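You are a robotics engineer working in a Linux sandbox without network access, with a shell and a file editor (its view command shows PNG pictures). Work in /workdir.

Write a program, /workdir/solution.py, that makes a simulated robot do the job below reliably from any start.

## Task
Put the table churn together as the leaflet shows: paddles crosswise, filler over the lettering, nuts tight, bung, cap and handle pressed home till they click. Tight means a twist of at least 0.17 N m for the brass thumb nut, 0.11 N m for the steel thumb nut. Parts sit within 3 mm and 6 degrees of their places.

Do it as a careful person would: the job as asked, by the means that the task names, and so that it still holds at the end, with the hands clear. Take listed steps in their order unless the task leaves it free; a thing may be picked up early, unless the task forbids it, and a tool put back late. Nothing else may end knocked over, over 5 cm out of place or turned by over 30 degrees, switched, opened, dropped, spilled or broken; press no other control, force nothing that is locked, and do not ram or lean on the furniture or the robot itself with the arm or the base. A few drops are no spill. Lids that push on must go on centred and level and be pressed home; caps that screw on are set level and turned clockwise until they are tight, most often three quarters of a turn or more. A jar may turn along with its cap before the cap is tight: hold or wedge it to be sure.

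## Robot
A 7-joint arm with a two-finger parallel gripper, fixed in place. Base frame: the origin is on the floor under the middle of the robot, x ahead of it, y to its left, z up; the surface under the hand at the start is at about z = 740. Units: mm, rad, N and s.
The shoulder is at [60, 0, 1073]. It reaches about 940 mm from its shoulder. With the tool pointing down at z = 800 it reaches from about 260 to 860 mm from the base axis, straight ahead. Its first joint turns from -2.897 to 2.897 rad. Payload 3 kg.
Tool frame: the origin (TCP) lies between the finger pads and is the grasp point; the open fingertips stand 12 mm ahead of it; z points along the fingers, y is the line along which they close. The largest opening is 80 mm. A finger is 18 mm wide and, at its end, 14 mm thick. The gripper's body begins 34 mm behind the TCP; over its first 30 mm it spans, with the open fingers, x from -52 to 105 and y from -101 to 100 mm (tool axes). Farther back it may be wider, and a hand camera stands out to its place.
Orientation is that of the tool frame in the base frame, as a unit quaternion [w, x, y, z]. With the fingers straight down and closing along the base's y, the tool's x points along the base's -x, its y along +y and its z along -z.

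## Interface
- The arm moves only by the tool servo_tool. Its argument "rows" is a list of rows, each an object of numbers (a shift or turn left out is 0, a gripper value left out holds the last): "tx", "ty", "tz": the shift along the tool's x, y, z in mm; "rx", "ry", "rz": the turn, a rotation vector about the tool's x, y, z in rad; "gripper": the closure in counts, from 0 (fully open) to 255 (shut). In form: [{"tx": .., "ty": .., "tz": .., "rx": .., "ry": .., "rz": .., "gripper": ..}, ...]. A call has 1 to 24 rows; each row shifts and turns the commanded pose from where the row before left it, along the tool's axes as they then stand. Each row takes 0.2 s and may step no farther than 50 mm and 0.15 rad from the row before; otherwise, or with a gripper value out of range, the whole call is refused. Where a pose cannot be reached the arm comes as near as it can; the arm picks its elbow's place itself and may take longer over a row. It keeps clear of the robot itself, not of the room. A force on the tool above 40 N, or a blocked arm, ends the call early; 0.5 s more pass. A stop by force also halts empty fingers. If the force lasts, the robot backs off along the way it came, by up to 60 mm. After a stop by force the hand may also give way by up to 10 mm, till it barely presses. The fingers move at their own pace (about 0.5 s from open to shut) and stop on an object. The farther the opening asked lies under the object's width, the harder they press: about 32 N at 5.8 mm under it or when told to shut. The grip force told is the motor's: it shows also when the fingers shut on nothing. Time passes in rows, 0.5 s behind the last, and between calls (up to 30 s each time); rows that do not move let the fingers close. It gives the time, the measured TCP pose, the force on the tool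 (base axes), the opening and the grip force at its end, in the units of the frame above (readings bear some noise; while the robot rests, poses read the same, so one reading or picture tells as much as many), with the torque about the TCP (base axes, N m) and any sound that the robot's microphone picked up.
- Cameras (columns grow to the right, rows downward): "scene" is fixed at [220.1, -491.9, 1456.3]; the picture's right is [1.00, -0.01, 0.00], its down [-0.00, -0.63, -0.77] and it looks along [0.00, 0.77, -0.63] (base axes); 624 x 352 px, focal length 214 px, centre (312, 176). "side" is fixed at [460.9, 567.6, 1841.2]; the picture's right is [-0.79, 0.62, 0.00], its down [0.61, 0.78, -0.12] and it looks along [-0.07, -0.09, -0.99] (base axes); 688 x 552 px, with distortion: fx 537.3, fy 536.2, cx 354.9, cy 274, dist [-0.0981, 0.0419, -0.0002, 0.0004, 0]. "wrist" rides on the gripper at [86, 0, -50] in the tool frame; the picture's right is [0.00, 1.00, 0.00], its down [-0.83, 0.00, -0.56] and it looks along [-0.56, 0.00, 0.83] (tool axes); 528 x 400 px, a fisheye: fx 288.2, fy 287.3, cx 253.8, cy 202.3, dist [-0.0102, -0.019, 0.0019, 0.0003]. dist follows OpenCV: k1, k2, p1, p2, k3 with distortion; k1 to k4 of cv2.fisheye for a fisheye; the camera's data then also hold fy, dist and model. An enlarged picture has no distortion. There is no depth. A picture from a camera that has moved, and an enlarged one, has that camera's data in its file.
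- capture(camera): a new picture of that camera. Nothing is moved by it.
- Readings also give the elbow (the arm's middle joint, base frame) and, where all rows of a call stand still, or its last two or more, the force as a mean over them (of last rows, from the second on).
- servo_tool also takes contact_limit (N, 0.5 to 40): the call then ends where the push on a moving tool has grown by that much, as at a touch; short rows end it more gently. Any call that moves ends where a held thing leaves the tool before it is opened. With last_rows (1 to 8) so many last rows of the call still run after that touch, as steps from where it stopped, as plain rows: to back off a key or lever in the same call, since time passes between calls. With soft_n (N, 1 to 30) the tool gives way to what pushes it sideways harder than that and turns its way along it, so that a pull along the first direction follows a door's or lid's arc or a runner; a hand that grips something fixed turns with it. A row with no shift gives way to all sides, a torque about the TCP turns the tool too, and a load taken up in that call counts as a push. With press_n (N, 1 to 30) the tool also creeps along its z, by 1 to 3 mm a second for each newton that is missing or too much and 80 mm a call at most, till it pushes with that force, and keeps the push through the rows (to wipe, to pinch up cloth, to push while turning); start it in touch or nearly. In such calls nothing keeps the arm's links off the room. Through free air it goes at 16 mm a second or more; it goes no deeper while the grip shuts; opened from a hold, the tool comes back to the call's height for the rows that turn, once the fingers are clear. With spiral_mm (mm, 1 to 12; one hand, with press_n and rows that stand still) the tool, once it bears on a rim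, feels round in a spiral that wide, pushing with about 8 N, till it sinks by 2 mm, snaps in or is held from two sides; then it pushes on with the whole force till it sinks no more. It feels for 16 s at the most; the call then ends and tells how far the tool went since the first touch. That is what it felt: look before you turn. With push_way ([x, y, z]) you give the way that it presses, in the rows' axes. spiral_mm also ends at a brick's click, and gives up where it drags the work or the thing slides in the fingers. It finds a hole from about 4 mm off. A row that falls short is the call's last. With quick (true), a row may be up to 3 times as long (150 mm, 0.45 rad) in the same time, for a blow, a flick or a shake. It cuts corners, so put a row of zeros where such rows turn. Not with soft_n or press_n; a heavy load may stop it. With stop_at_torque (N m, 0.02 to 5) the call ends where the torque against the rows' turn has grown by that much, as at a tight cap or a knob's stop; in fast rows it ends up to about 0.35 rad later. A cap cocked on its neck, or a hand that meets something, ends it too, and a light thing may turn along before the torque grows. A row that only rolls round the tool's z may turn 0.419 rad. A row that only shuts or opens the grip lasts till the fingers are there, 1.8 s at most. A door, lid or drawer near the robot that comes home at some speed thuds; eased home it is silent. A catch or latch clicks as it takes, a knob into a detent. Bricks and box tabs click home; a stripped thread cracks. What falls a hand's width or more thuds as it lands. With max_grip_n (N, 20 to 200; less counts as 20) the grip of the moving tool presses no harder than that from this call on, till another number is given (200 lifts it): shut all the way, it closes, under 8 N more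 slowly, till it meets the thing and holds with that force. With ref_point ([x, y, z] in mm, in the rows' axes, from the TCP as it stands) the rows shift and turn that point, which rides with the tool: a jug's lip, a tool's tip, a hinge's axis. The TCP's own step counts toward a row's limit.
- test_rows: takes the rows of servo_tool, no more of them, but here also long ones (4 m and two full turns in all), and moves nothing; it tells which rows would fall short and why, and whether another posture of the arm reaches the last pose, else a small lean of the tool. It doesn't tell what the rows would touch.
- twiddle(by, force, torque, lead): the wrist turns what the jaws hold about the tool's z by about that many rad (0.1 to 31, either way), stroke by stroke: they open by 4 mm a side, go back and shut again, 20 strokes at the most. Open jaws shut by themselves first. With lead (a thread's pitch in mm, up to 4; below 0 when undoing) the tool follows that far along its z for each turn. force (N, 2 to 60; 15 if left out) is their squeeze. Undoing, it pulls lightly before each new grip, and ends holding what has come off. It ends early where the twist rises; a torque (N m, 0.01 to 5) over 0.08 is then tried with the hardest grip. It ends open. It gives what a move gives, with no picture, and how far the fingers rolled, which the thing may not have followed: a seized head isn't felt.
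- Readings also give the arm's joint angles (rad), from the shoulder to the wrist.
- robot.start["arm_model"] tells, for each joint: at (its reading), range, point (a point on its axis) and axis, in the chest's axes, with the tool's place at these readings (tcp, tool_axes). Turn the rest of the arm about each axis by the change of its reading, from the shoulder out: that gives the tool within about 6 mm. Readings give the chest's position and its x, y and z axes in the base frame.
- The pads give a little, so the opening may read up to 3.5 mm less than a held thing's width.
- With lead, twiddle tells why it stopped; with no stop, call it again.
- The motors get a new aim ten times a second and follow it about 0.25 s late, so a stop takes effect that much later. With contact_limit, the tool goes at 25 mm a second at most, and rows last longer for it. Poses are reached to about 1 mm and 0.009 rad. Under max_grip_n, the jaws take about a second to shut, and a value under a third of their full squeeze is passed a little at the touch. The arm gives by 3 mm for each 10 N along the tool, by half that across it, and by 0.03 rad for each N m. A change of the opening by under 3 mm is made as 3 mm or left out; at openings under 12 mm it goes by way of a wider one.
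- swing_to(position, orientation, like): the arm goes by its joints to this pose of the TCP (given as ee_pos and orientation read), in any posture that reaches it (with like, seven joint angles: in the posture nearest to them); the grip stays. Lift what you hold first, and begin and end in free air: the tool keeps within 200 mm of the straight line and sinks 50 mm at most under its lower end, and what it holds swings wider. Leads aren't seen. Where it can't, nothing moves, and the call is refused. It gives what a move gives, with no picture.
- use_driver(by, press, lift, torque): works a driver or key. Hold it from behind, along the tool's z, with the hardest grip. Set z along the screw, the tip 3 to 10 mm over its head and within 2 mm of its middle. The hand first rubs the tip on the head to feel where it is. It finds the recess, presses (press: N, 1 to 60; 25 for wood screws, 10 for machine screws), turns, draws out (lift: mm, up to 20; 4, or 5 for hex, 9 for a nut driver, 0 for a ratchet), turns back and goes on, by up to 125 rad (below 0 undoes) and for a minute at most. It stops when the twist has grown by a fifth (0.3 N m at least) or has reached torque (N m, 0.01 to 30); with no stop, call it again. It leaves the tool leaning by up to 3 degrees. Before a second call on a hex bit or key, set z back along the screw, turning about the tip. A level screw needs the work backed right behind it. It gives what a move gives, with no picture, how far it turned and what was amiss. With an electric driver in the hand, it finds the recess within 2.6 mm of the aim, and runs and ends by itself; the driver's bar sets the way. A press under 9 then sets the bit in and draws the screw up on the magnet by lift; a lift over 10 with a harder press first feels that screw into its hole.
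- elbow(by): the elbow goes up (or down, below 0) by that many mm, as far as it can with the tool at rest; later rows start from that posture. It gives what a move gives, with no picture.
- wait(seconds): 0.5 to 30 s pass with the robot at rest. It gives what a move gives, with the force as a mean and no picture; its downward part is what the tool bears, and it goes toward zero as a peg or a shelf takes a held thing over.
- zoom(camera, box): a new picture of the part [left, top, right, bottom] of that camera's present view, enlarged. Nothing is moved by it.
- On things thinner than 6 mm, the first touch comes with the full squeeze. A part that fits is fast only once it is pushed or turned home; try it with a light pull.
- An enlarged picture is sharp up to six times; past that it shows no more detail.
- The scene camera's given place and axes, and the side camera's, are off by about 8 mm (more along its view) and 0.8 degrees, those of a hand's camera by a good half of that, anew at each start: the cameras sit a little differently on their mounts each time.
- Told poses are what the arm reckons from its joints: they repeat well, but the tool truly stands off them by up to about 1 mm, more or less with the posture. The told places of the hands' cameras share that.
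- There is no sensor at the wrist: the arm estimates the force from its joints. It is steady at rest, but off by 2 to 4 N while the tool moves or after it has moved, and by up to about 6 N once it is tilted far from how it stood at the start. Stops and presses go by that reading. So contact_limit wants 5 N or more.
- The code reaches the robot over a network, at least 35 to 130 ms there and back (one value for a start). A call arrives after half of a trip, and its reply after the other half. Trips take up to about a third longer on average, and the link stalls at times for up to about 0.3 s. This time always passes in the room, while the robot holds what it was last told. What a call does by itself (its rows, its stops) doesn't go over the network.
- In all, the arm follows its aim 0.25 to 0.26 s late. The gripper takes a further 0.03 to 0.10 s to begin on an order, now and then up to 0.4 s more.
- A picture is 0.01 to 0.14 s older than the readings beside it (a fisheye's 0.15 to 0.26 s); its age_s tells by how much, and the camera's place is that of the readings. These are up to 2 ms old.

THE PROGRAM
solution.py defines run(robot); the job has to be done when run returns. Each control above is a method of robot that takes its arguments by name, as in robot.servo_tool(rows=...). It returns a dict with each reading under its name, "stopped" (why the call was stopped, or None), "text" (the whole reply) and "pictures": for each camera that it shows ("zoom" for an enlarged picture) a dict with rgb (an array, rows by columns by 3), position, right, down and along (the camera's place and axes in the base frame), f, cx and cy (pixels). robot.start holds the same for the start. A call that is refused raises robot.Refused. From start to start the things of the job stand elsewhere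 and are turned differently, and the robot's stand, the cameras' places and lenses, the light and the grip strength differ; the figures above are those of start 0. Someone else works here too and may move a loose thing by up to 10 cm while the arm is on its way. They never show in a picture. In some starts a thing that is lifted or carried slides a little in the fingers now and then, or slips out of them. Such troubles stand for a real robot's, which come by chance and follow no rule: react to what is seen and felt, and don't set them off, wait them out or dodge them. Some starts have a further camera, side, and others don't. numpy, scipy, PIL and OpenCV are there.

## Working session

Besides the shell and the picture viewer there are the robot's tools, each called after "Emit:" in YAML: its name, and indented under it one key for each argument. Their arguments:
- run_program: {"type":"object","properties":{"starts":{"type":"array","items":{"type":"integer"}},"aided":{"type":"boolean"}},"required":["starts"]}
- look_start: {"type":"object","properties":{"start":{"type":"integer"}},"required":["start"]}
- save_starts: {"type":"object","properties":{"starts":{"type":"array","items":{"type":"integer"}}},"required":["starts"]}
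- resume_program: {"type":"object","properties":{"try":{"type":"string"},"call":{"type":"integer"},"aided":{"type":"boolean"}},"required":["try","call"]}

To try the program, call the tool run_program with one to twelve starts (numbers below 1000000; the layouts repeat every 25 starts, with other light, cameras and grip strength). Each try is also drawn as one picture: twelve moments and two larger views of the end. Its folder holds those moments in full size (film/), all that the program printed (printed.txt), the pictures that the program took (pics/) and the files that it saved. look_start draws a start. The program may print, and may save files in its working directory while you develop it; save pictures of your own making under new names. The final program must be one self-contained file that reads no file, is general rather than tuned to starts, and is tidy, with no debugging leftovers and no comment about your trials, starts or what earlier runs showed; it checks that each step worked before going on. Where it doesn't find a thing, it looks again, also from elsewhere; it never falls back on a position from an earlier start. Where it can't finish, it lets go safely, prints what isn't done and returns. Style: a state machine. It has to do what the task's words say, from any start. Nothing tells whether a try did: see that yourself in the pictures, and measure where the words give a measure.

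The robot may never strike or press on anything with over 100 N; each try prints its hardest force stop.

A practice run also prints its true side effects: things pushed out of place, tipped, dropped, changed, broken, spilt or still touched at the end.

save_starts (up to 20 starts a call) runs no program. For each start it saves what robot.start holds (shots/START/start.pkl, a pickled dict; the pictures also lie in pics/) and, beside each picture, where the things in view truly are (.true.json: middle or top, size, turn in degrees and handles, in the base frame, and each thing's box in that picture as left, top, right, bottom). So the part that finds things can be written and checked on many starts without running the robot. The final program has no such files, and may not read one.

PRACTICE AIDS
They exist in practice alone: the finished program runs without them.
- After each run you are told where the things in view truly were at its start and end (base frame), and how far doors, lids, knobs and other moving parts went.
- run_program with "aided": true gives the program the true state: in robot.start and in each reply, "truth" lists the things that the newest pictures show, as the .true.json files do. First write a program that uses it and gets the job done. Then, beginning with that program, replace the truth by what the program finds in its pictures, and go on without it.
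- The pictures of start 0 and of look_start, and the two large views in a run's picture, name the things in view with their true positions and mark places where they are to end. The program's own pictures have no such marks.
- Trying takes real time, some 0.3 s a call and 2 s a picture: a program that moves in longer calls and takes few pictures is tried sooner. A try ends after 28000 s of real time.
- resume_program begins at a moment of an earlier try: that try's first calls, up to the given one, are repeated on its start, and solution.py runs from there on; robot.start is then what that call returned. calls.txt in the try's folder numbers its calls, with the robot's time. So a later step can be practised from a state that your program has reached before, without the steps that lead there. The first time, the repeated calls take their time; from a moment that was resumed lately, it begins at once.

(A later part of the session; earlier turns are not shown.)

```bash
cd /workdir; sed -n 1,430p src/p6_job.py
```

```text
# ---------------------------------------------------------------- the job

class State(Enum):
    SURVEY = auto()
    STUDY_CROCK = auto()
    NEXT_STEP = auto()
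    FIND = auto()
    SHIFT_CHURN = auto()
    RESTAGE = auto()
    PICK = auto()
    MOUNT = auto()
    SECURE = auto()
    CHECK = auto()
    REWORK = auto()
    RECOVER = auto()
    FINISH = auto()
    END = auto()


PLAY = 9.0      # how much wider than a part the fingers open
HOVER = 45.0


def backed_off(tool, distance):
    return shifted(tool, -distance * tool[:3, 2])


@dataclass
class Grasp:
    tool: np.ndarray
    width: float
    cost: float


def awkwardness(tool):
    return 4 * abs(to_polar(tool)[3] - 0.4) + 0.4 * max(0, stretch(tool) - 670) + 30 * tilt_of(tool @ DOWN) ** 2


def pinchings(kind, frame):
    """Grasps in reach with the fingers closing level on enough of the part, and the hand clear of the table."""
    upright = tilt_of(frame) < 0.15
    for pinch in kind.pinches:
        face = apply(frame, pinch.points())
        across = np.cross(Z, frame[:3, 2]) if pinch.axis is None else frame[:3, :3] @ pinch.axis
        if abs(across[2]) > 0.72 or pinch.floor and not upright:
            continue
        play = spaced(-pinch.play, pinch.play, 0.17) if upright else [0]
        yaws = [np.arctan2(across[1], across[0]) + side * QUARTER + a for side in (-1, 1) for a in play]
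        for yaw, lean in product(around(36) if np.linalg.norm(across) < 0.2 else yaws, spaced(-0.96, 0.96, 0.08)):
            centred = backed_off(pointing_down(face.mean(0), yaw, lean), 3)
            shoulder = TABLE + pinch.floor + TIPS * np.cos(lean) + 9 * abs(np.sin(lean))
            centred[2, 3] += max(0, 2.1 - height_over_table(centred, OPEN), pinch.floor and 3 + shoulder - centred[2, 3])
            if not in_reach(centred):
                continue
            cost = awkwardness(centred)
            for aside in [0] if upright else (0, -3, 3, -6, 6):
                tool = shifted(centred, aside * heading(yaw))
                x, _, z = apply(inverse(tool), face).T
                on_pads = face[(abs(x) < 8.5) & (abs(z - 3) < 8)]
                if len(on_pads) and (hold := np.linalg.norm(np.ptp(on_pads, axis=0))) > 4.5:
                    yield Grasp(tool, pinch.width, cost + 5 * max(0, 10 - hold) + abs(aside))


def righted(kind, frame, closing):
    """The poses nearer to upright that a turn about the fingers' closing axis gives, with their costs."""
    def raised(way, short=0.0):
        angle = np.arctan2(np.cross(way, Z) @ closing, way[2])
        return pose(axes=rotation((angle - np.sign(angle) * min(short, abs(angle))) * closing)) @ frame, 200 * short

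    axis = frame[:3, 2]
    if kind is SPINDLE:
        return []
    if abs(axis @ closing) > 0.7:
        return [raised(side * frame[:3, 0]) for side in (-1, 1) if abs(frame[2, 0]) < 0.7]
    if axis[2] < -0.6:
        return [raised(side * np.cross(closing, axis), short) for side in (-1, 1) for short in (0, 0.12, 0.24)]
    return [raised(axis, short) for short in (0, 0.1, 0.2, 0.3)]


def settled(kind, frame):
    """The pose that a part takes when it is let go on the table."""
    tilt, middle = tilt_of(frame), pose(apply(frame, kind.shape.middle))
    pitch = min([0, *[pitch for pitch, _ in kind.falls]], key=lambda pitch: abs(pitch - tilt))
    return on_table(kind, middle @ turn(unit(np.cross(Z, frame[:3, 2])), pitch - tilt) @ inverse(middle) @ frame)


def room_between(points, cloud):
    return cKDTree(cloud).query(points)[0].min()


def within_reach(crock):
    """Whether the upright hand gets to all seats of a churn that stands in that pose."""
    ends = apply(crock, [(-STUD_X, 0, 0), (STUD_X, 0, 0), (0, -POST_Y, 0), (0, POST_Y, 0)])
    return all(370 < distance_out(end) < 786 for end in ends)


def carry(things, change):
    for thing in things:
        thing.frame = rigid(change @ thing.frame)


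def box_round(point, half):
    return point + half * np.array([(a, b, c) for a in (-1, 1) for b in (-1, 1) for c in (-1, 1)])


def outline(shape, frame, margin):
    points = apply(frame, shape.cloud)
    return np.vstack([points + sign * margin * way for way in (X, Y) for sign in (-1, 1)])


class Job:
    def __init__(self, robot):
        self.arm = Arm(robot)
        self.things = []
        self.scenery = np.zeros((0, 3))
        self.table = self.white = self.pads = None
        self.index = 0          # of the step in hand
        self.part = None        # the thing that this step mounts
        self.held = None        # its pose in the tool frame while it is gripped
        self.grasp = self.landing = None
        self.attempts = self.moves = self.surveys = 0
        self.calibrated = False

    def run(self, state=State.SURVEY):
        while state is not State.END:
            try:
                state = getattr(self, state.name.lower())()
            except Trouble as trouble:
                print(f'{self.step.name}: {trouble}')
                state = State.RECOVER

    # ------------------------------------------------------------ what is known

    @property
    def step(self):
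        return STEPS[min(self.index, len(STEPS) - 1)]

    def first(self, kind):
        return next(t for t in self.things if t.kind is kind)

    def on_churn(self, kind):
        return next((t for t in self.things if t.mounted and t.kind is kind), None)

    def churn(self):
        return [t for t in self.things if t.mounted]

    def on_spindle(self):
        return [t for t in self.churn() if t.kind in (SPINDLE, PADDLE, COLLAR, PINION, CAP)]

    def threaded(self):
        """The spindle, if the step's part goes on it: it passes between the fingers and is no obstacle."""
        return [self.on_churn(SPINDLE)] if self.step.base is SPINDLE else []

    def resting(self, *without):
        return [t for t in self.things if t not in without and (self.held is None or t is not self.part)]

    def cloud(self, *without):
        return np.vstack([self.scenery, *[t.cloud for t in self.resting(*without)]])

    def in_the_way(self, thing):
        """The other things near enough to hide some of this one."""
        return [(t.kind.shape, t.frame) for t in self.resting(thing) if np.linalg.norm(t.place - thing.place) < 250]

    # ------------------------------------------------------------ choosing poses

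    def load(self):
        return None if self.held is None else apply(self.held, self.part.kind.shape.cloud)

    def go(self, goal):
        self.arm.travel(goal, self.cloud(), self.load())

    def ranked(self, tools, width, cloud, rise=HOVER, least=2.5):
        """The grasps that the hand can reach and leave backward without touching anything, best first."""
        grasps = []
        for tool in tools:
            if in_reach(tool) and clearance(tool, width + PLAY, cloud) >= least and in_reach(backed_off(tool, rise)):
                room = min(clearance(backed_off(tool, back), width + PLAY, cloud) for back in spaced(0, rise, 25))
                if room >= least:
                    grasps.append(Grasp(tool, width, awkwardness(tool) + 3 * max(0, 12 - room)))
        return sorted(grasps, key=lambda grasp: grasp.cost)

    def seats(self):
        """The poses in which the step's part may sit on the churn."""
        step = self.step
        base = self.on_churn(step.base).frame
        seat = base @ pose(step.seat)
        if step.kind is PADDLE:
            first = self.on_churn(PADDLE)
            along = yaw_of(first.frame) + QUARTER if first else yaw_of(self.on_churn(CROCK).frame)
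            seat = seat @ turn(Z, QUARTER * round((along - yaw_of(base)) / QUARTER))
        if step.kind is WHEEL:
            return [seat @ turn(Z, side * a - QUARTER) for side in (-1, 1) for a in (0.45, 0.6)]
        return [seat @ turn(Z, a) for a in around(step.kind.symmetry or 24)]

    def mounting_poses(self, held, least=0.5):
        step = self.step
        tools = [standing(seat[:3, 3] + step.proud * Z, yaw_of(seat)) @ inverse(held) for seat in self.seats()]
        return self.ranked(tools, step.kind.width, self.cloud(self.part, *self.threaded()), step.entry - step.seat[2] - step.proud + 10, least)

    def is_free(self, grasp, cloud):
        return bool(self.ranked([grasp.tool], grasp.width, cloud, 25))

    def direct_grasp(self, frame):
        """The best grasp of the part in that pose that also serves to mount it, if there is one."""
        kind, cloud, grasps = self.part.kind, self.cloud(self.part, *self.threaded()), []
        if tilt_of(frame) < 0.15:
            tools = [frame @ turn(Z, a) @ pose((-kind.grip[0], 0, kind.grip[1])) @ DOWN for a in around(kind.grip_turns)]
            grasps = self.ranked(tools, kind.width, cloud)
        elif kind is SPINDLE:
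            grasps = [g for g in pinchings(kind, frame) if g.tool[:3, 2] @ frame[:3, 2] < -0.6 and self.is_free(g, cloud)]
            grasps.sort(key=lambda grasp: grasp.cost + 100 * grasp.tool[:3, 2] @ frame[:3, 2])
        return next((grasp for grasp in grasps if self.mounting_poses(inverse(grasp.tool) @ frame, 1.5)), None)

    def free_spots(self):
        """Places in easy reach where the part may be set down, the roomiest first."""
        shape, ring = self.part.kind.shape, np.array([heading(a) for a in around(16)])
        size = np.linalg.norm(shape.cloud - shape.middle, axis=1).max()
        spots = np.array([place_at(a, r) for a in spaced(-1.3, 2.1, 0.05) for r in spaced(440, 760, 20)])
        spots = spots[~self.table.cover(spots[:, None] + max(65, 0.8 * size) * ring).any(1)]
        rooms = cKDTree(self.cloud(self.part)[:, :2]).query(spots[:, :2])[0] - size
        costs = [abs(distance_out(spot) - 590) + 0.3 * np.linalg.norm(spot - self.part.place) for spot in spots]
        chosen = []
        for spot in spots[np.argsort(costs - 5 * np.minimum(rooms, 80) - 10 * np.minimum(rooms, 0))]:
            if len(chosen) < 10 and all(np.linalg.norm(spot - other) > 40 for other in chosen):
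                chosen.append(spot)
        return chosen

    def landings(self, attitude, held, width, spots):
        """Poses on the table in which the hand can leave a part that it holds in that attitude."""
        kind, cloud = self.part.kind, self.cloud(self.part)
        centred = on_table(kind, shifted(attitude, -apply(attitude, kind.shape.middle)))
        for spot in spots:
            tools = [standing((*spot[:2], 3), a) @ centred @ inverse(held) for a in around(16)]
            ends = (shifted(end.tool @ held, -3 * Z) for end in self.ranked(tools, width, cloud, 25))
            yield from islice((end for end in ends if room_between(apply(end, kind.shape.cloud), cloud) > 10), 0, 8, 2)

    def set_downs(self, frame, spots, right_it):
        """Grasps of the part in that pose, each with a pose on the table to which it brings the part."""
        kind, options, attitudes = self.part.kind, [], {}
        for grasp in pinchings(kind, frame):
            closing, held = tuple(grasp.tool[:3, 1].round(6)), inverse(frame) @ grasp.tool
            if closing not in attitudes:
                choices = righted(kind, frame, np.array(closing)) if right_it else [(frame, 0)]
                attitudes[closing] = [(on_table(kind, attitude), cost) for attitude, cost in choices]
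            for attitude, cost in attitudes[closing]:
                tool = attitude @ held
                if tool[2, 2] < -0.5 and height_over_table(tool, OPEN) > -1:
                    options.append((cost + grasp.cost + 30 * tilt_of(tool @ DOWN) ** 2, grasp, attitude))
        options.sort(key=lambda option: option[0])
        cloud = np.vstack([self.cloud(self.part), apply(frame, kind.shape.cloud)])
        for _, grasp, attitude in islice((option for option in options if self.is_free(option[1], cloud)), 6):
            for end in islice(self.landings(attitude, inverse(grasp.tool) @ frame, grasp.width, spots), 12):
                yield grasp, end

    def plan_restaging(self):
        """A grasp and a new pose on the table, from which the part can be mounted or righted further."""
        spots = self.free_spots()
        for right_it in [True] * int(tilt_of(self.part.frame) > 0.15) + [False]:
            for grasp, end in islice(self.set_downs(self.part.frame, spots, right_it), 24):
                rest = settled(self.part.kind, end)
                if self.direct_grasp(rest) or tilt_of(rest) > 0.5 and next(self.set_downs(rest, spots[:3], True), None):
                    return grasp, end
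        return None

    def lug_grasps(self):
        """The free grasps on the churn's two lugs, by which it can be slid over the table."""
        width, height = (26, LID_SEAT + TIPS + 1) if self.on_churn(LID) else (17.6, RIM + 2)
        crock = self.on_churn(CROCK).frame
        tools = [crock @ standing((side * (STUD_X + 1), 0, height), a) @ DOWN for side in (-1, 1) for a in (0, np.pi)]
        return self.ranked(tools, width, self.cloud())

    def plan_shift(self):
        """A grasp on a lug and the shortest slide that brings the churn into reach and makes room for the part."""
        churn, crock, grasps = self.churn(), self.on_churn(CROCK), self.lug_grasps()
        cloud, inward = self.cloud(*churn), bearing(crock.place) + np.pi
        for length, angle in product((20, 35, 47, 70, 100), sorted(wrapped(around(16)), key=abs)):
            shift, body = length * heading(inward + angle), crock.cloud
            if (not within_reach(shifted(crock.frame, shift)) or self.table.cover(body + 1.3 * shift).mean() > 0.05
                    or min(room_between(body + share * shift, cloud) for share in (0.5, 1)) < 9):
                continue
            carry(churn, pose(shift))
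            free = [g for g in grasps if self.ranked([shifted(g.tool, shift)], g.width, self.cloud())]
            helps = free and (self.direct_grasp(self.part.frame) or self.plan_restaging())
            carry(churn, pose(-shift))
            if helps:
                return free[0], shift
        raise Trouble('there is no way to take the part and mount it')

    def look_at(self, points, distance, yaw, slant, others=()):
        """A picture of the points from the free place nearest to that yaw and slant."""
        arm, cloud, centre = self.arm, self.cloud(), (points.min(0) + points.max(0)) / 2
        wishes = sorted(((abs(wrapped(a)) + 2 * abs(s - slant), yaw + a, s) for a in around(24) for s in (0.1, 0.35, 0.6, 0.9)))
        for _, *angles in wishes:
            tool = arm.viewpoint(centre, distance, *angles)
            eye = (tool @ arm.mount)[:3, 3]
            if (in_reach(tool, EASY_STRETCH) and clearance(tool, arm.opening, cloud, self.load()) > 20 and not any(
                    shape.hides(apply(inverse(frame), centre[None]), apply(inverse(frame), eye), 8)[0] for shape, frame in others)):
                self.go(tool)
                return arm.look(points, None if self.held is None else (self.part.kind.shape, self.held))
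        raise Trouble('there is no place to look from')

    # ------------------------------------------------------------ taking stock

    def sweep(self, shift):
        """Wide pictures from straight above: a near ring all round, then a far ring over the table."""
        arm, views = self.arm, []

        def stand(distance, angle):
            return arm.viewpoint(place_at(angle, distance), 400, angle + QUARTER, 0.05)

        def ring(distance, angles):
            for angle in sorted(angles, reverse=bool(bearing(arm.tool[:3, 3]) > np.mean(angles))):
                self.go(stand(distance, angle))
                views.append(arm.look())

        arm.grip(OPEN)
        first = stand(570, bearing(arm.tool[:3, 3]))
        arm.move(drawn_in(shifted(arm.tool, max(0, first[2, 3] - arm.tool[2, 3]) * Z), FULL_STRETCH), speed=42, rest=1)
        arm.swing(first)
        ring(570, np.linspace(-0.9, 1.8, 6) + shift)
        self.white = table_white(views)
        table = TableMap(views, self.white)
        ring(760, [a for a in spaced(-1.2, 2.0, 0.4) + shift if table.cover(box_round(place_at(a, 650), 60)).mean() < 0.6])
        return views

    def missing(self):
        kinds = [CROCK, HOLDER] + [step.kind for step in STEPS]
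        for thing in self.things:
            kinds.remove(thing.kind)
        return kinds

    def identify(self, patches, kinds=None):
        """Looks closely at each patch and shares the kinds out among them: by default all that are missing but the spindle."""
        kinds = kinds or [kind for kind in self.missing() if kind is not SPINDLE]
        known = [(t.kind.shape, t.frame) for t in self.things]
        frames, scores = {}, np.zeros((len(patches), len(kinds)))
        for row, patch in enumerate(patches):
            area, centre = len(patch) * TableMap.CELL ** 2, patch.mean(0)
            fitting = [kind for kind in dict.fromkeys(kinds) if 0.55 * kind.area - 200 < area < 4 * kind.area + 1500 * self.surveys ** 2]
            if fitting:
                size = 12 + np.abs(patch - centre).max()
                points = box_round(centre + 0.4 * size * Z, np.array([1, 1, 0.5]) * size)
                view = self.look_at(points, 380, bearing(centre) + 0.8, 0.35, known)
            for kind in fitting:
                frames[row, kind], scores[row, [k is kind for k in kinds]] = recognise(
                    view, kind, patch, self.white, known, self.surveys > 1)
        for row, column in zip(*linear_sum_assignment(scores ** 2, maximize=True)):
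            if scores[row, column] > 0.36:
                self.things.append(Thing(kinds[column], frames[row, kinds[column]], kinds[column] is CROCK))
                self.table.explain(self.things[-1])

    def find_spindle(self):
        """Looks for the spindle in its holder, in its bearing and then on the table."""
        holder, crock = self.first(HOLDER), self.on_churn(CROCK)
        for spindle in (Thing(SPINDLE, shifted(holder.frame, HOLDER_FLOOR * Z)), Thing(SPINDLE, shifted(crock.frame, FOOT * Z), True)):
            self.things.append(spindle)
            if not self.calibrated:
                return
            points, yaw = outline(SPINDLE.shape, spindle.frame, 35), bearing(spindle.place) + 0.8 * self.attempts
            if self.measure_spindle(spindle, [self.look_at(points, 270, yaw + a, 0.35) for a in (0, 1.0)]):
                self.part = spindle
                return
            self.things.remove(spindle)
        self.identify(self.table.patches() + self.table.patches(at_edges=True), [SPINDLE])

    def follow_churn(self):
        """Measures the churn from above; if it has been moved, it is first sought from farther up."""
        def seen(half, distance, reach, swing):
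            top, yaw = self.on_churn(CROCK).place + RIM * Z, yaw_of(self.arm.tool @ DOWN) + 0.8 * self.attempts
            view = self.look_at(box_round(top, np.array([half, half, 12])), distance, yaw, 0.1)
            return self.measure_churn([view], reach, swing)

        if not (seen(90, 250, 12, 0.2) or seen(200, 400, 130, QUARTER) and seen(90, 250, 12, 0.2)):
            raise Trouble('the churn is not found')

    # ------------------------------------------------------------ measuring

    def measure_loose(self, thing, views, reach=7.0):
        """Fits a thing that lies near where it was last seen."""
        kind, others = thing.kind, self.in_the_way(thing)
        if kind is SPINDLE and tilt_of(thing.frame) < 0.5:
            return self.measure_spindle(thing, views)
        spread, middle = freedom(kind, thing.frame), standing(apply(thing.frame, kind.shape.middle), 0)
        starts = [middle @ turn(Z, a) @ inverse(middle) @ thing.frame for a in (spaced(-0.16, 0.16, 0.04) if spread[5] > FIXED else [0])]
        frame, agreed = locate_part(views, kind, starts, reach, spread, others)
        if agreed >= SURE:
            thing.frame = frame
        return agreed >= SURE

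    def measure_spindle(self, spindle, views):
        """Fits the spindle, which leans and turns about its foot in holder or bearing."""
        stand, floor = (self.on_churn(CROCK), FOOT) if spindle.mounted else (self.first(HOLDER), HOLDER_FLOOR)
        if not spindle.mounted and not self.measure_loose(stand, views):
            return False
        upright = standing((*stand.place[:2], TABLE + floor), yaw_of(spindle.frame))
        foot = pose(apply(upright, 12 * Z))
        shape, others = SPINDLE.shape, self.in_the_way(spindle)
        play = 0.02 if self.on_churn(LID) else 0.06
        leans = spaced(-1.2 * play, 1.2 * play, 0.012)
        starts = [foot @ pose(axes=rotation((a, b, 0))) @ inverse(foot) @ spun(upright, c)
                  for a in leans for b in leans for c in SPINDLE.turns(24)]
        frame, agreed = locate(views, shape, starts, 1.0, (0.5, 0.5, 0.5, play, play, 1.0), others, count=5, pivot=foot)
        if agreed >= SURE:
            frame = frame @ turn(Z, -QUARTER * round(yaw_of(inverse(spindle.frame) @ frame) / QUARTER))
            carry(self.on_spindle() if spindle.mounted else [spindle], frame @ inverse(spindle.frame))
        return agreed >= SURE

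    def measure_wheel(self, views):
        """Fits the wheel, which turns on its post."""
        wheel = self.on_churn(WHEEL)
        starts = [spun(wheel.frame, a) for a in around(60)]
        frame, agreed = locate_part(views, WHEEL, starts, 1.0, (0.6, 0.6, 0.6, 0.01, 0.01, 1.0), self.in_the_way(wheel))
        if agreed >= SURE:
            wheel.frame = frame
        return agreed >= SURE

    def measure_held(self):
        """Fits the part between the fingers."""
        kind, tool = self.part.kind, self.arm.tool
        view = self.arm.look(outline(kind.shape, tool @ self.held, 5))
        tool = view.tool
        prior = tool @ self.held
        starts = [tool @ turn(Y, a) @ self.held for a in (0, -0.06, 0.06, -0.14, 0.14)]
        spin = 0.1 if kind.symmetry else FIXED
        frame, agreed = locate([view], kind.shape, starts, 5.0, (0.6, 0.6, 1.0, 0.015, 0.05, spin), (),
                               (tool[:3, 1], tool[:3, 2]), pivot=tool, prior=prior)
        if agreed >= SURE:
            self.held = inverse(tool) @ frame
        return agreed >= SURE
```

```bash
cd /workdir; sed -n 431,860p src/p6_job.py
```

```text
    def measure_churn(self, views, reach=6.0, swing=0.08):
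        """Fits the churn by its lid or crock and moves all that is mounted along with it."""
        body = self.on_churn(LID) or self.on_churn(CROCK)
        place = (*body.place[:2], TABLE + LID_SEAT * (body.kind is LID))
        starts = [standing(place, yaw_of(body.frame) + a) for a in spaced(-swing, swing, 0.04)]
        frame, agreed = locate(views, body.kind.shape, starts, reach, (FREE, FREE, 0.5, 0.001, 0.001, 1.0), self.in_the_way(body))
        if agreed >= SURE:
            carry(self.churn(), frame @ inverse(body.frame))
        return agreed >= SURE

    # ------------------------------------------------------------ states

    def survey(self):
        """Maps the table and finds each thing that is not known or no longer where it was."""
        views = self.sweep(0.13 * (self.surveys % 3))
        self.surveys += 1
        if not self.calibrated:
            self.pads = pad_view(views)
            calibrate_on_pads(self.pads)
        self.table = TableMap(views, self.white)
        if self.on_churn(CROCK):
            self.follow_churn()
        gone = [t for t in self.things if not t.mounted and self.table.cover(t.cloud).mean() < 0.6]
        self.things = [t for t in self.things if t not in gone]
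        for thing in self.things:
            self.table.explain(thing)
        self.identify([patch for patch in self.table.patches()[::-1] if len(patch) > 1000])
        self.identify(self.table.patches() + [footprint(t) for t in gone if not self.table.cover(t.cloud).any()])
        self.identify(self.table.patches(at_edges=True)[::-1])
        self.scenery = self.table.scenery()
        if self.missing() == [SPINDLE]:
            self.find_spindle()
        if self.missing():
            raise Trouble(f'not found: {", ".join(kind.name for kind in self.missing())}')
        if not self.calibrated:
            return State.STUDY_CROCK
        return State.SECURE if self.part in self.churn() else State.FIND

    def study_crock(self):
        """Calibrates the camera on the fingers and the crock, and finds the side with the lettering."""
        arm, crock = self.arm, self.on_churn(CROCK)
        near = yaw_of(crock.frame) + QUARTER
        near += np.pi * (abs(wrapped(near - bearing(crock.place))) > QUARTER)
        points = outline(CROCK.shape, crock.frame, 8)
        views = [self.look_at(points, 255, near + a, slant) for a, slant in ((0, 0.9), (1.9, 0.6), (-1.9, 0.1))]
        starts = [spun(crock.frame, a) for a in np.linspace(-0.1, 0.1, 5)]
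        frame, _ = locate(views[-1:], CROCK.shape, starts, 14, others=self.in_the_way(crock))
        crock.frame, agreed = calibrate(views, self.pads, CROCK.shape, frame)
        if agreed < SURE:
            raise Trouble('the crock is not where it was seen')
        sides = [crock.frame, spun(crock.frame, np.pi)]
        blue = [max([share for view in views if (share := lettering(view, side, self.in_the_way(crock))) is not None],
                    default=None) for side in sides]
        if blue == [None, None]:
            raise Trouble("the crock's sides are not seen")
        crock.frame = sides[np.argmax([0.03 if share is None else share for share in blue])]
        self.calibrated = True
        return State.NEXT_STEP

    def next_step(self):
        if self.index == len(STEPS):
            return State.FINISH
        self.attempts, self.moves, self.part = 0, 0, None
        return State.FIND

    def find(self):
        """Chooses the part, and how to take it: at once, after setting it down anew or after sliding the churn."""
        self.part = min((t for t in self.things if t.kind is self.step.kind and not t.mounted), key=lambda t: distance_out(t.place))
        self.moves += 1
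        if self.moves > 16:
            print(f'{self.step.name}: the part does not come to stand well')
            return State.FINISH
        if not within_reach(self.on_churn(CROCK).frame):
            return State.SHIFT_CHURN
        self.grasp = self.direct_grasp(self.part.frame)
        if self.grasp:
            return State.PICK
        self.grasp, self.landing = self.plan_restaging() or (None, None)
        return State.RESTAGE if self.grasp else State.SHIFT_CHURN

    def close_on(self, grasp):
        """Moves in along the fingers and shuts them."""
        arm = self.arm
        arm.move(backed_off(grasp.tool, 25), rest=1)
        arm.move(grasp.tool, speed=8)
        reached = arm.tool
        arm.grip(0)
        if not -4 < arm.opening - grasp.width < 1.5:
            raise Trouble(f'the fingers closed to {arm.opening} mm')
        return reached

    def shift_churn(self):
        """Slides the churn by a lug."""
        arm = self.arm
        self.follow_churn()
        self.grasp, shift = self.plan_shift()
        arm.grip(self.grasp.width + PLAY)
        self.go(backed_off(self.grasp.tool, HOVER))
        self.close_on(self.grasp)
        arm.move(shifted(arm.tool, shift), speed=4)
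        carry(self.churn(), pose(shift))
        arm.grip(self.grasp.width + PLAY)
        arm.move(backed_off(arm.tool, HOVER), speed=10, rest=0)
        self.follow_churn()
        return State.FIND

    def take(self):
        """Looks at the part from over the grasp, grips it and lifts it, unless it turns out to lie the other way round."""
        part, arm, grasp, before = self.part, self.arm, self.grasp, self.part.frame
        arm.grip(grasp.width + PLAY)
        self.go(shifted(backed_off(grasp.tool, 25), (HOVER - 25) * Z))
        if not self.measure_loose(part, [arm.look(outline(part.kind.shape, part.frame, 35 if part.kind is SPINDLE else 10))]):
            raise Trouble('the part is not where it was seen')
        if gap(before, part.frame)[1] > 1:
            return False
        tool = part.frame @ inverse(before) @ grasp.tool
        if part.kind is not SPINDLE or tilt_of(before) > 0.5:
            tool = spun(pose((*tool[:2, 3], grasp.tool[2, 3]), grasp.tool[:3, :3]), yaw_of(part.frame @ inverse(before)))
        self.held = inverse(self.close_on(Grasp(tool, grasp.width, 0))) @ part.frame
        arm.move(shifted(arm.tool, 30 * (part.frame[:3, 2] if tilt_of(part.frame) < 0.15 else Z)), speed=8, rest=1)
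        return True

    def put_down(self, end):
        """Sets the held part on the table in that pose and backs off."""
        arm, part = self.arm, self.part
        self.go(shifted(end @ inverse(self.held), 30 * Z))
        if self.measure_held() and part.kind.symmetry == 0:
            end = end @ turn(Z, yaw_of(inverse(end) @ arm.tool @ self.held))
        tool = end @ inverse(self.held)
        arm.move(shifted(tool, max(8, 5 - height_over_table(tool, arm.opening)) * Z), speed=10)
        arm.feel(shifted(tool, -6 * Z), 5)
        arm.move(shifted(arm.tool, 1.2 * Z), rest=2)
        self.let_go()
        part.frame = settled(part.kind, part.frame)
        arm.move(backed_off(arm.tool, 25), speed=8, rest=0)
        arm.move(shifted(arm.tool, 30 * Z), rest=0)

    def put_back(self):
        """Sets the held part down as it was taken up, on a free spot."""
        end = next(self.landings(self.part.frame, self.held, self.grasp.width, self.free_spots()), None)
        if end is None:
            raise Trouble('there is no room to set the part down')
        self.put_down(end)

    def restage(self):
        """Sets the part down again, nearer to upright or in easier reach."""
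        if self.take():
            self.put_down(self.landing)
        return State.FIND

    def pick(self):
        return State.MOUNT if self.take() else State.FIND

    def sight(self, tool):
        """Measures the held part and its seat from both sides of the pose from which it will go on."""
        step, arm, views = self.step, self.arm, []
        base = self.on_churn(step.base)
        peg = apply(base.frame, (*step.seat[:2], step.entry))
        body = self.on_churn(LID) or self.on_churn(CROCK)
        height = peg[2] + 18 - (tool @ self.held)[2, 3]
        if step.kind is SPINDLE:
            height += 95
        back, aside = (75, 50) if step.kind is LID else (0, 30)
        stands = [shifted(tool, height * Z + tool[:3, :3] @ (-back, side * aside, 0)) for side in (-1, 1)]
        stands.sort(key=lambda stand: gap(stand, arm.tool)[0])
        for stand in stands:
            while clearance(stand, arm.opening, self.cloud(), self.load()) < 13:
                stand = shifted(stand, 5 * Z)
            self.go(drawn_in(stand, FULL_STRETCH))
            if views and not self.measure_held():
                raise Trouble('the part is not seen between the fingers')
            top = apply(body.frame, (0, 0, RIM if body.kind is CROCK else BAR_TOP))
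            views.append(arm.look(np.vstack([box_round(peg, 22), box_round(top, (50, 50, 5))]), (step.kind.shape, self.held)))
        if not self.measure_churn(views):
            raise Trouble('the churn is not where it was seen')
        if step.base is SPINDLE and not self.measure_spindle(base, views):
            raise Trouble('the spindle is not seen')
        if step.kind is LID:
            self.measure_spindle(self.on_churn(SPINDLE), views)
        if step.base is WHEEL and not self.measure_wheel(views):
            raise Trouble('the wheel is not seen')
        return views

    def way_in(self, views):
        """The part's poses from just over its peg or hole to where the fingers leave it."""
        step, now, spindle = self.step, self.arm.tool @ self.held, self.on_churn(SPINDLE)
        seat = min(self.seats(), key=lambda frame: gap(frame, now)[1])
        seat = standing(seat[:3, 3], yaw_of(seat if step.kind.symmetry else now))
        rise = (step.entry - step.seat[2]) * Z
        if step.kind is BRASS_NUT:
            lid = [(LID.shape, self.on_churn(LID).frame)]
            seat = shifted(fit(views, STUD, shifted(seat, rise), (0.6, 0.6, FIXED, FIXED, FIXED, FIXED), lid)[0], -rise)
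        first, last = shifted(seat, rise + 3 * Z), shifted(seat, step.proud * Z)
        if step.base is SPINDLE or step.kind is LID:
            first[:2, 3] = apply(spindle.frame, SPINDLE_LENGTH * Z)[:2]
        if spindle is None or self.on_churn(LID):
            return [first, last]
        last[:2, 3] = self.on_churn(CROCK).place[:2]
        return [first, shifted(first, -13 * Z), pose((*last[:2, 3], first[2, 3] - 13), last[:3, :3]), last]

    def insert(self, last):
        """Feels down to that pose; where the hand bears too high, it feels round for the hole."""
        arm, slides = self.arm, self.step.finish is Finish.SLIDE
        for _ in range(4):
            touched = arm.feel(shifted(last, (0 if slides else -6) * Z))
            if not slides and (not touched or arm.tool[2, 3] - last[2, 3] < -4):
                raise Trouble('the part does not bear on its seat')
            if arm.tool[2, 3] - last[2, 3] < 3:
                return
            if self.step.kind is WHEEL and arm.tool[2, 3] - last[2, 3] < 10:
                last = spun(last, 0.06)
                arm.move(spun(shifted(arm.tool, 4 * Z), 0.06), speed=3)
                continue
            arm.call('servo_tool', rows=[{}] * 3, press_n=8.0, spiral_mm=4.0, push_way=(-arm.tool[2, :3]).tolist())
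            if arm.tool[2, 3] - last[2, 3] < 3:
                return
            last = pose((*arm.tool[:2, 3], last[2, 3]), last[:3, :3])
        raise Trouble('the part does not go on')

    def mount(self):
        """Puts the part on its peg or into its hole; a leaning spindle is caught by its tip and drawn upright first."""
        step, arm, part = self.step, self.arm, self.part
        tools = self.mounting_poses(self.held)
        if not tools:
            raise Trouble('the seat is out of reach')
        way = self.way_in(self.sight(tools[0].tool))
        first, *between, last = (frame @ inverse(self.held) for frame in way)
        arm.move(shifted(first, max(arm.tool[2, 3] - first[2, 3], 10) * Z), rest=1)
        arm.move(shifted(first, 6 * Z), speed=12)
        arm.move(first, speed=4)
        if any(arm.feel(tool) for tool in between):
            raise Trouble("the part misses the spindle's tip")
        arm.clicks = 0
        self.insert(last)
        if step.finish is Finish.PRESS:
            arm.push()
        self.let_go()
        part.frame, part.mounted, part.slack = self.seated(way[-1]), True, step.proud - 1.2
        arm.move(shifted(arm.tool, (step.entry - step.seat[2] - step.proud + 25) * Z), speed=10, rest=0)
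        return State.SECURE

    def seated(self, frame):
        """The pose on its seat that the part takes from that one; the lid stands the spindle upright."""
        spindle = self.on_churn(SPINDLE)
        if self.step.kind is LID:
            carry(self.on_spindle(), standing((*frame[:2, 3], spindle.place[2]), yaw_of(spindle.frame)) @ inverse(spindle.frame))
        return min(self.seats(), key=lambda seat: gap(seat, frame)[1])

    def let_go(self):
        self.part.frame = self.arm.tool @ self.held
        self.held = None
        self.arm.grip(self.grasp.width + PLAY)

    def stroke(self, nut):
        """The tool poses along the longest clockwise turn that the open fingers can make round the nut."""
        height = max(nut.place[2] + 4.5, self.on_churn(LID).place[2] + BAR_TOP + 4) + TIPS
        cloud, runs = self.cloud(nut), [[]]
        for twist in np.arange(3.3, -1.8, -0.1):
            tool = pointing_down((*nut.place[:2], height), bearing(nut.place) + twist)
            free = in_reach(tool) and clearance(tool, nut.kind.width + 14, cloud) > 3
            runs.append(runs[-1][-20:] + [tool] if free else [])
        best = max(runs, key=lambda run: 30 * len(run) - sum(awkwardness(tool) for tool in run) / 10)
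        if len(best) < 4:
            raise Trouble('there is no room to turn the nut')
        return best

    def screw(self, nut, torque=None):
        """Spins the nut down till it nearly bears and, given a torque, turns it tighter than that."""
        arm, tools = self.arm, self.stroke(nut)
        sweep, start, opening = 0.1 * (len(tools) - 1), tools[0], nut.kind.width + 10
        inward = self.on_churn(LID).place - nut.place
        entry = max(tools, key=lambda tool: abs(tool[:3, 1] @ inward)) if nut.kind is BRASS_NUT else start
        arm.grip(opening)
        self.go(shifted(entry, 30 * Z))
        arm.move(entry, speed=8)
        if nut.kind is BRASS_NUT:
            if not arm.feel(shifted(entry, -8 * Z), 5):
                raise Trouble("the lid's bar is not felt")
            start = shifted(start, (arm.tool[2, 3] + 1.2 - start[2, 3]) * Z)
            arm.move(pose(start[:3, 3], entry[:3, :3]))
        while nut.slack > sweep / (4 * np.pi):
            nut.slack -= sweep / (2 * np.pi)
            arm.spin(start, sweep, opening)
        if torque:
            if not any(self.twist(start, sweep, 1.15 * torque) for _ in range(round(2 * np.pi * 4 / sweep))):
                raise Trouble('the nut does not get tight')
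            self.twist(start, sweep, 1.45 * torque)
        arm.move(shifted(arm.tool, 30 * Z), speed=10, rest=0)

    def twist(self, start, sweep, torque):
        """One stroke on a nut that may get tight; tells whether the twist rose to the torque."""
        self.arm.follow(straight(self.arm.tool, start))
        stopped = self.arm.call('twiddle', by=sweep, force=25.0, torque=torque, lead=0.05)['stopped']
        if stopped and 'torque asked' not in stopped:
            raise Trouble(f'the nut was not turned: {stopped}')
        return bool(stopped)

    def press(self, part):
        """Pushes on the top of a part that has not clicked in the grip, with the shut fingertips."""
        arm, top = self.arm, apply(part.frame, part.kind.shape.high[2] * Z) + TIPS * Z
        tools = self.ranked([pointing_down(top, a) for a in around(24)], -PLAY, self.cloud(part))
        if not tools:
            raise Trouble('there is no room to press the part')
        tool = min(tools, key=lambda grasp: grasp.cost + 5 * gap(grasp.tool, arm.tool)[1]).tool
        self.go(shifted(tool, 30 * Z))
        arm.grip(0)
        arm.move(shifted(tool, (self.step.entry - self.step.seat[2] + 3) * Z), speed=8)
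        arm.feel(shifted(tool, -5 * Z), 5)
        arm.push()
        arm.move(shifted(tool, 30 * Z), speed=6, rest=0)
        if not arm.clicks:
            raise Trouble('the part has not clicked')

    def fellows(self):
        """The step's part, then the mounted one of the same kind if there is one."""
        return [self.part] + [t for t in self.churn() if t.kind is self.part.kind and t is not self.part]

    def secure(self):
        step = self.step
        if step.finish is Finish.PRESS and not self.arm.clicks:
            self.follow_churn()
            self.press(self.part)
        if step.finish in (Finish.RUN_DOWN, Finish.TIGHTEN):
            for nut in self.fellows():
                self.follow_churn()
                self.screw(nut, step.torque)
        return State.CHECK

    def inspect(self, thing, yaw):
        """The pose in which a mounted thing is seen from two sides near its place, or None."""
        kind, spindle, covered = thing.kind, self.on_churn(SPINDLE), self.on_churn(LID)
        points = outline(kind.shape, thing.frame, 14)
        if not covered:
            points = np.vstack([points, outline(SPINDLE.shape, spindle.frame, 14)])
        distance = 150 + 0.8 * np.ptp(points, axis=0).max()
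        views = [self.look_at(points, distance, yaw + a, 0.6 if covered else 0.35) for a in (0, 1.0)]
        if not covered and not self.measure_spindle(spindle, views):
            return None
        if kind is SPINDLE:
            return thing.frame
        starts = [thing.frame @ standing(h * Z, a) for h in (0, 2, 4, 7, -2) for a in (spaced(-0.3, 0.3, 0.06) if kind.symmetry else [0])]
        frame, agreed = locate(views, kind.shape, starts, 3, (2, 2, 3, 0.03, 0.03, 0.3 if kind.symmetry else FIXED), self.in_the_way(thing))
        return frame if agreed >= SURE else None

    def examine(self, thing):
        """Where the thing is seen near its place, if at all, and whether it sits there; in doubt it looks from other sides."""
        yaw, seen = yaw_of(self.arm.tool @ DOWN) + 0.8 * self.attempts, None
        for side in (0, 2.1, -2.1):
            if (frame := self.inspect(thing, yaw + side)) is not None:
                seen, error = frame, inverse(thing.frame) @ frame
                turned = abs(yaw_of(error)) if thing.kind in (PADDLE, LID) else 0
                if np.linalg.norm(error[:3, 3]) < 3 and max(tilt_of(error), turned) < 0.1:
                    return seen, True
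        return seen, False

    def check(self):
        """Goes on only if the part, and its fellow if it has one, are seen at their places."""
        self.follow_churn()
        for thing in self.fellows():
            seen, seated = self.examine(thing)
            if not seated:
                raise Trouble(f'the {thing.kind.name} is not seen at its place')
            if thing.kind is WHEEL:
                thing.frame = seen
        self.index += 1
        return State.NEXT_STEP

    def rework(self):
        """For a part left on the churn: secures it again, takes it off again, or looks for it on the table."""
        part, finish = self.part, self.step.finish
        self.follow_churn()
        seen, seated = self.examine(part)
        if seen is None:
            self.things.remove(part)
            return State.SURVEY
        if seated or finish in (Finish.RUN_DOWN, Finish.TIGHTEN) or finish is Finish.PRESS and self.attempts % 3:
            return State.SECURE
        part.frame, part.mounted = seen, False
        return State.FIND

    def get_clear(self):
        """Lifts the hand, with the part if the fingers still hold it, and else with them open."""
        arm = self.arm
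        arm.call('wait', seconds=1.5)
        if self.held is None or abs(arm.opening - self.grasp.width) > 5:
            self.held = None
            arm.grip(max(arm.opening, self.grasp.width + PLAY if self.grasp else 0))
        arm.move(drawn_in(shifted(arm.tool, np.clip(TABLE + 260 - arm.tool[2, 3], 0, 100) * Z), FULL_STRETCH), speed=10, rest=0)

    def recover(self):
        """Gets the hand clear and empty, then tries again with the part where it is, or looks for it anew."""
        self.attempts += 1
        if self.attempts > 10:
            return State.FINISH
        self.get_clear()
        part = self.part
        if self.held is not None:
            if part.kind is not SPINDLE:
                self.put_back()
            self.follow_churn()
            return State.FIND if self.held is None else State.MOUNT
        if part and part.mounted and part not in self.things and part.kind in self.missing():
            self.things.append(part)
        if part in self.things and part.mounted:
            return State.REWORK
        if part in self.things:
            self.things.remove(part)
        return State.SURVEY

    def finish(self):
        """Leaves the hand empty and clear of everything, and tells what is not done."""
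        with suppress(Trouble):
            self.get_clear()
            if self.held is not None:
                self.put_back()
                self.get_clear()
        undone = [step.name for step in STEPS[self.index:]]
        print(f'Not done: {", ".join(undone)}.' if undone else 'The churn is put together.')
        return State.END


def run(robot):
    Job(robot).run()
```

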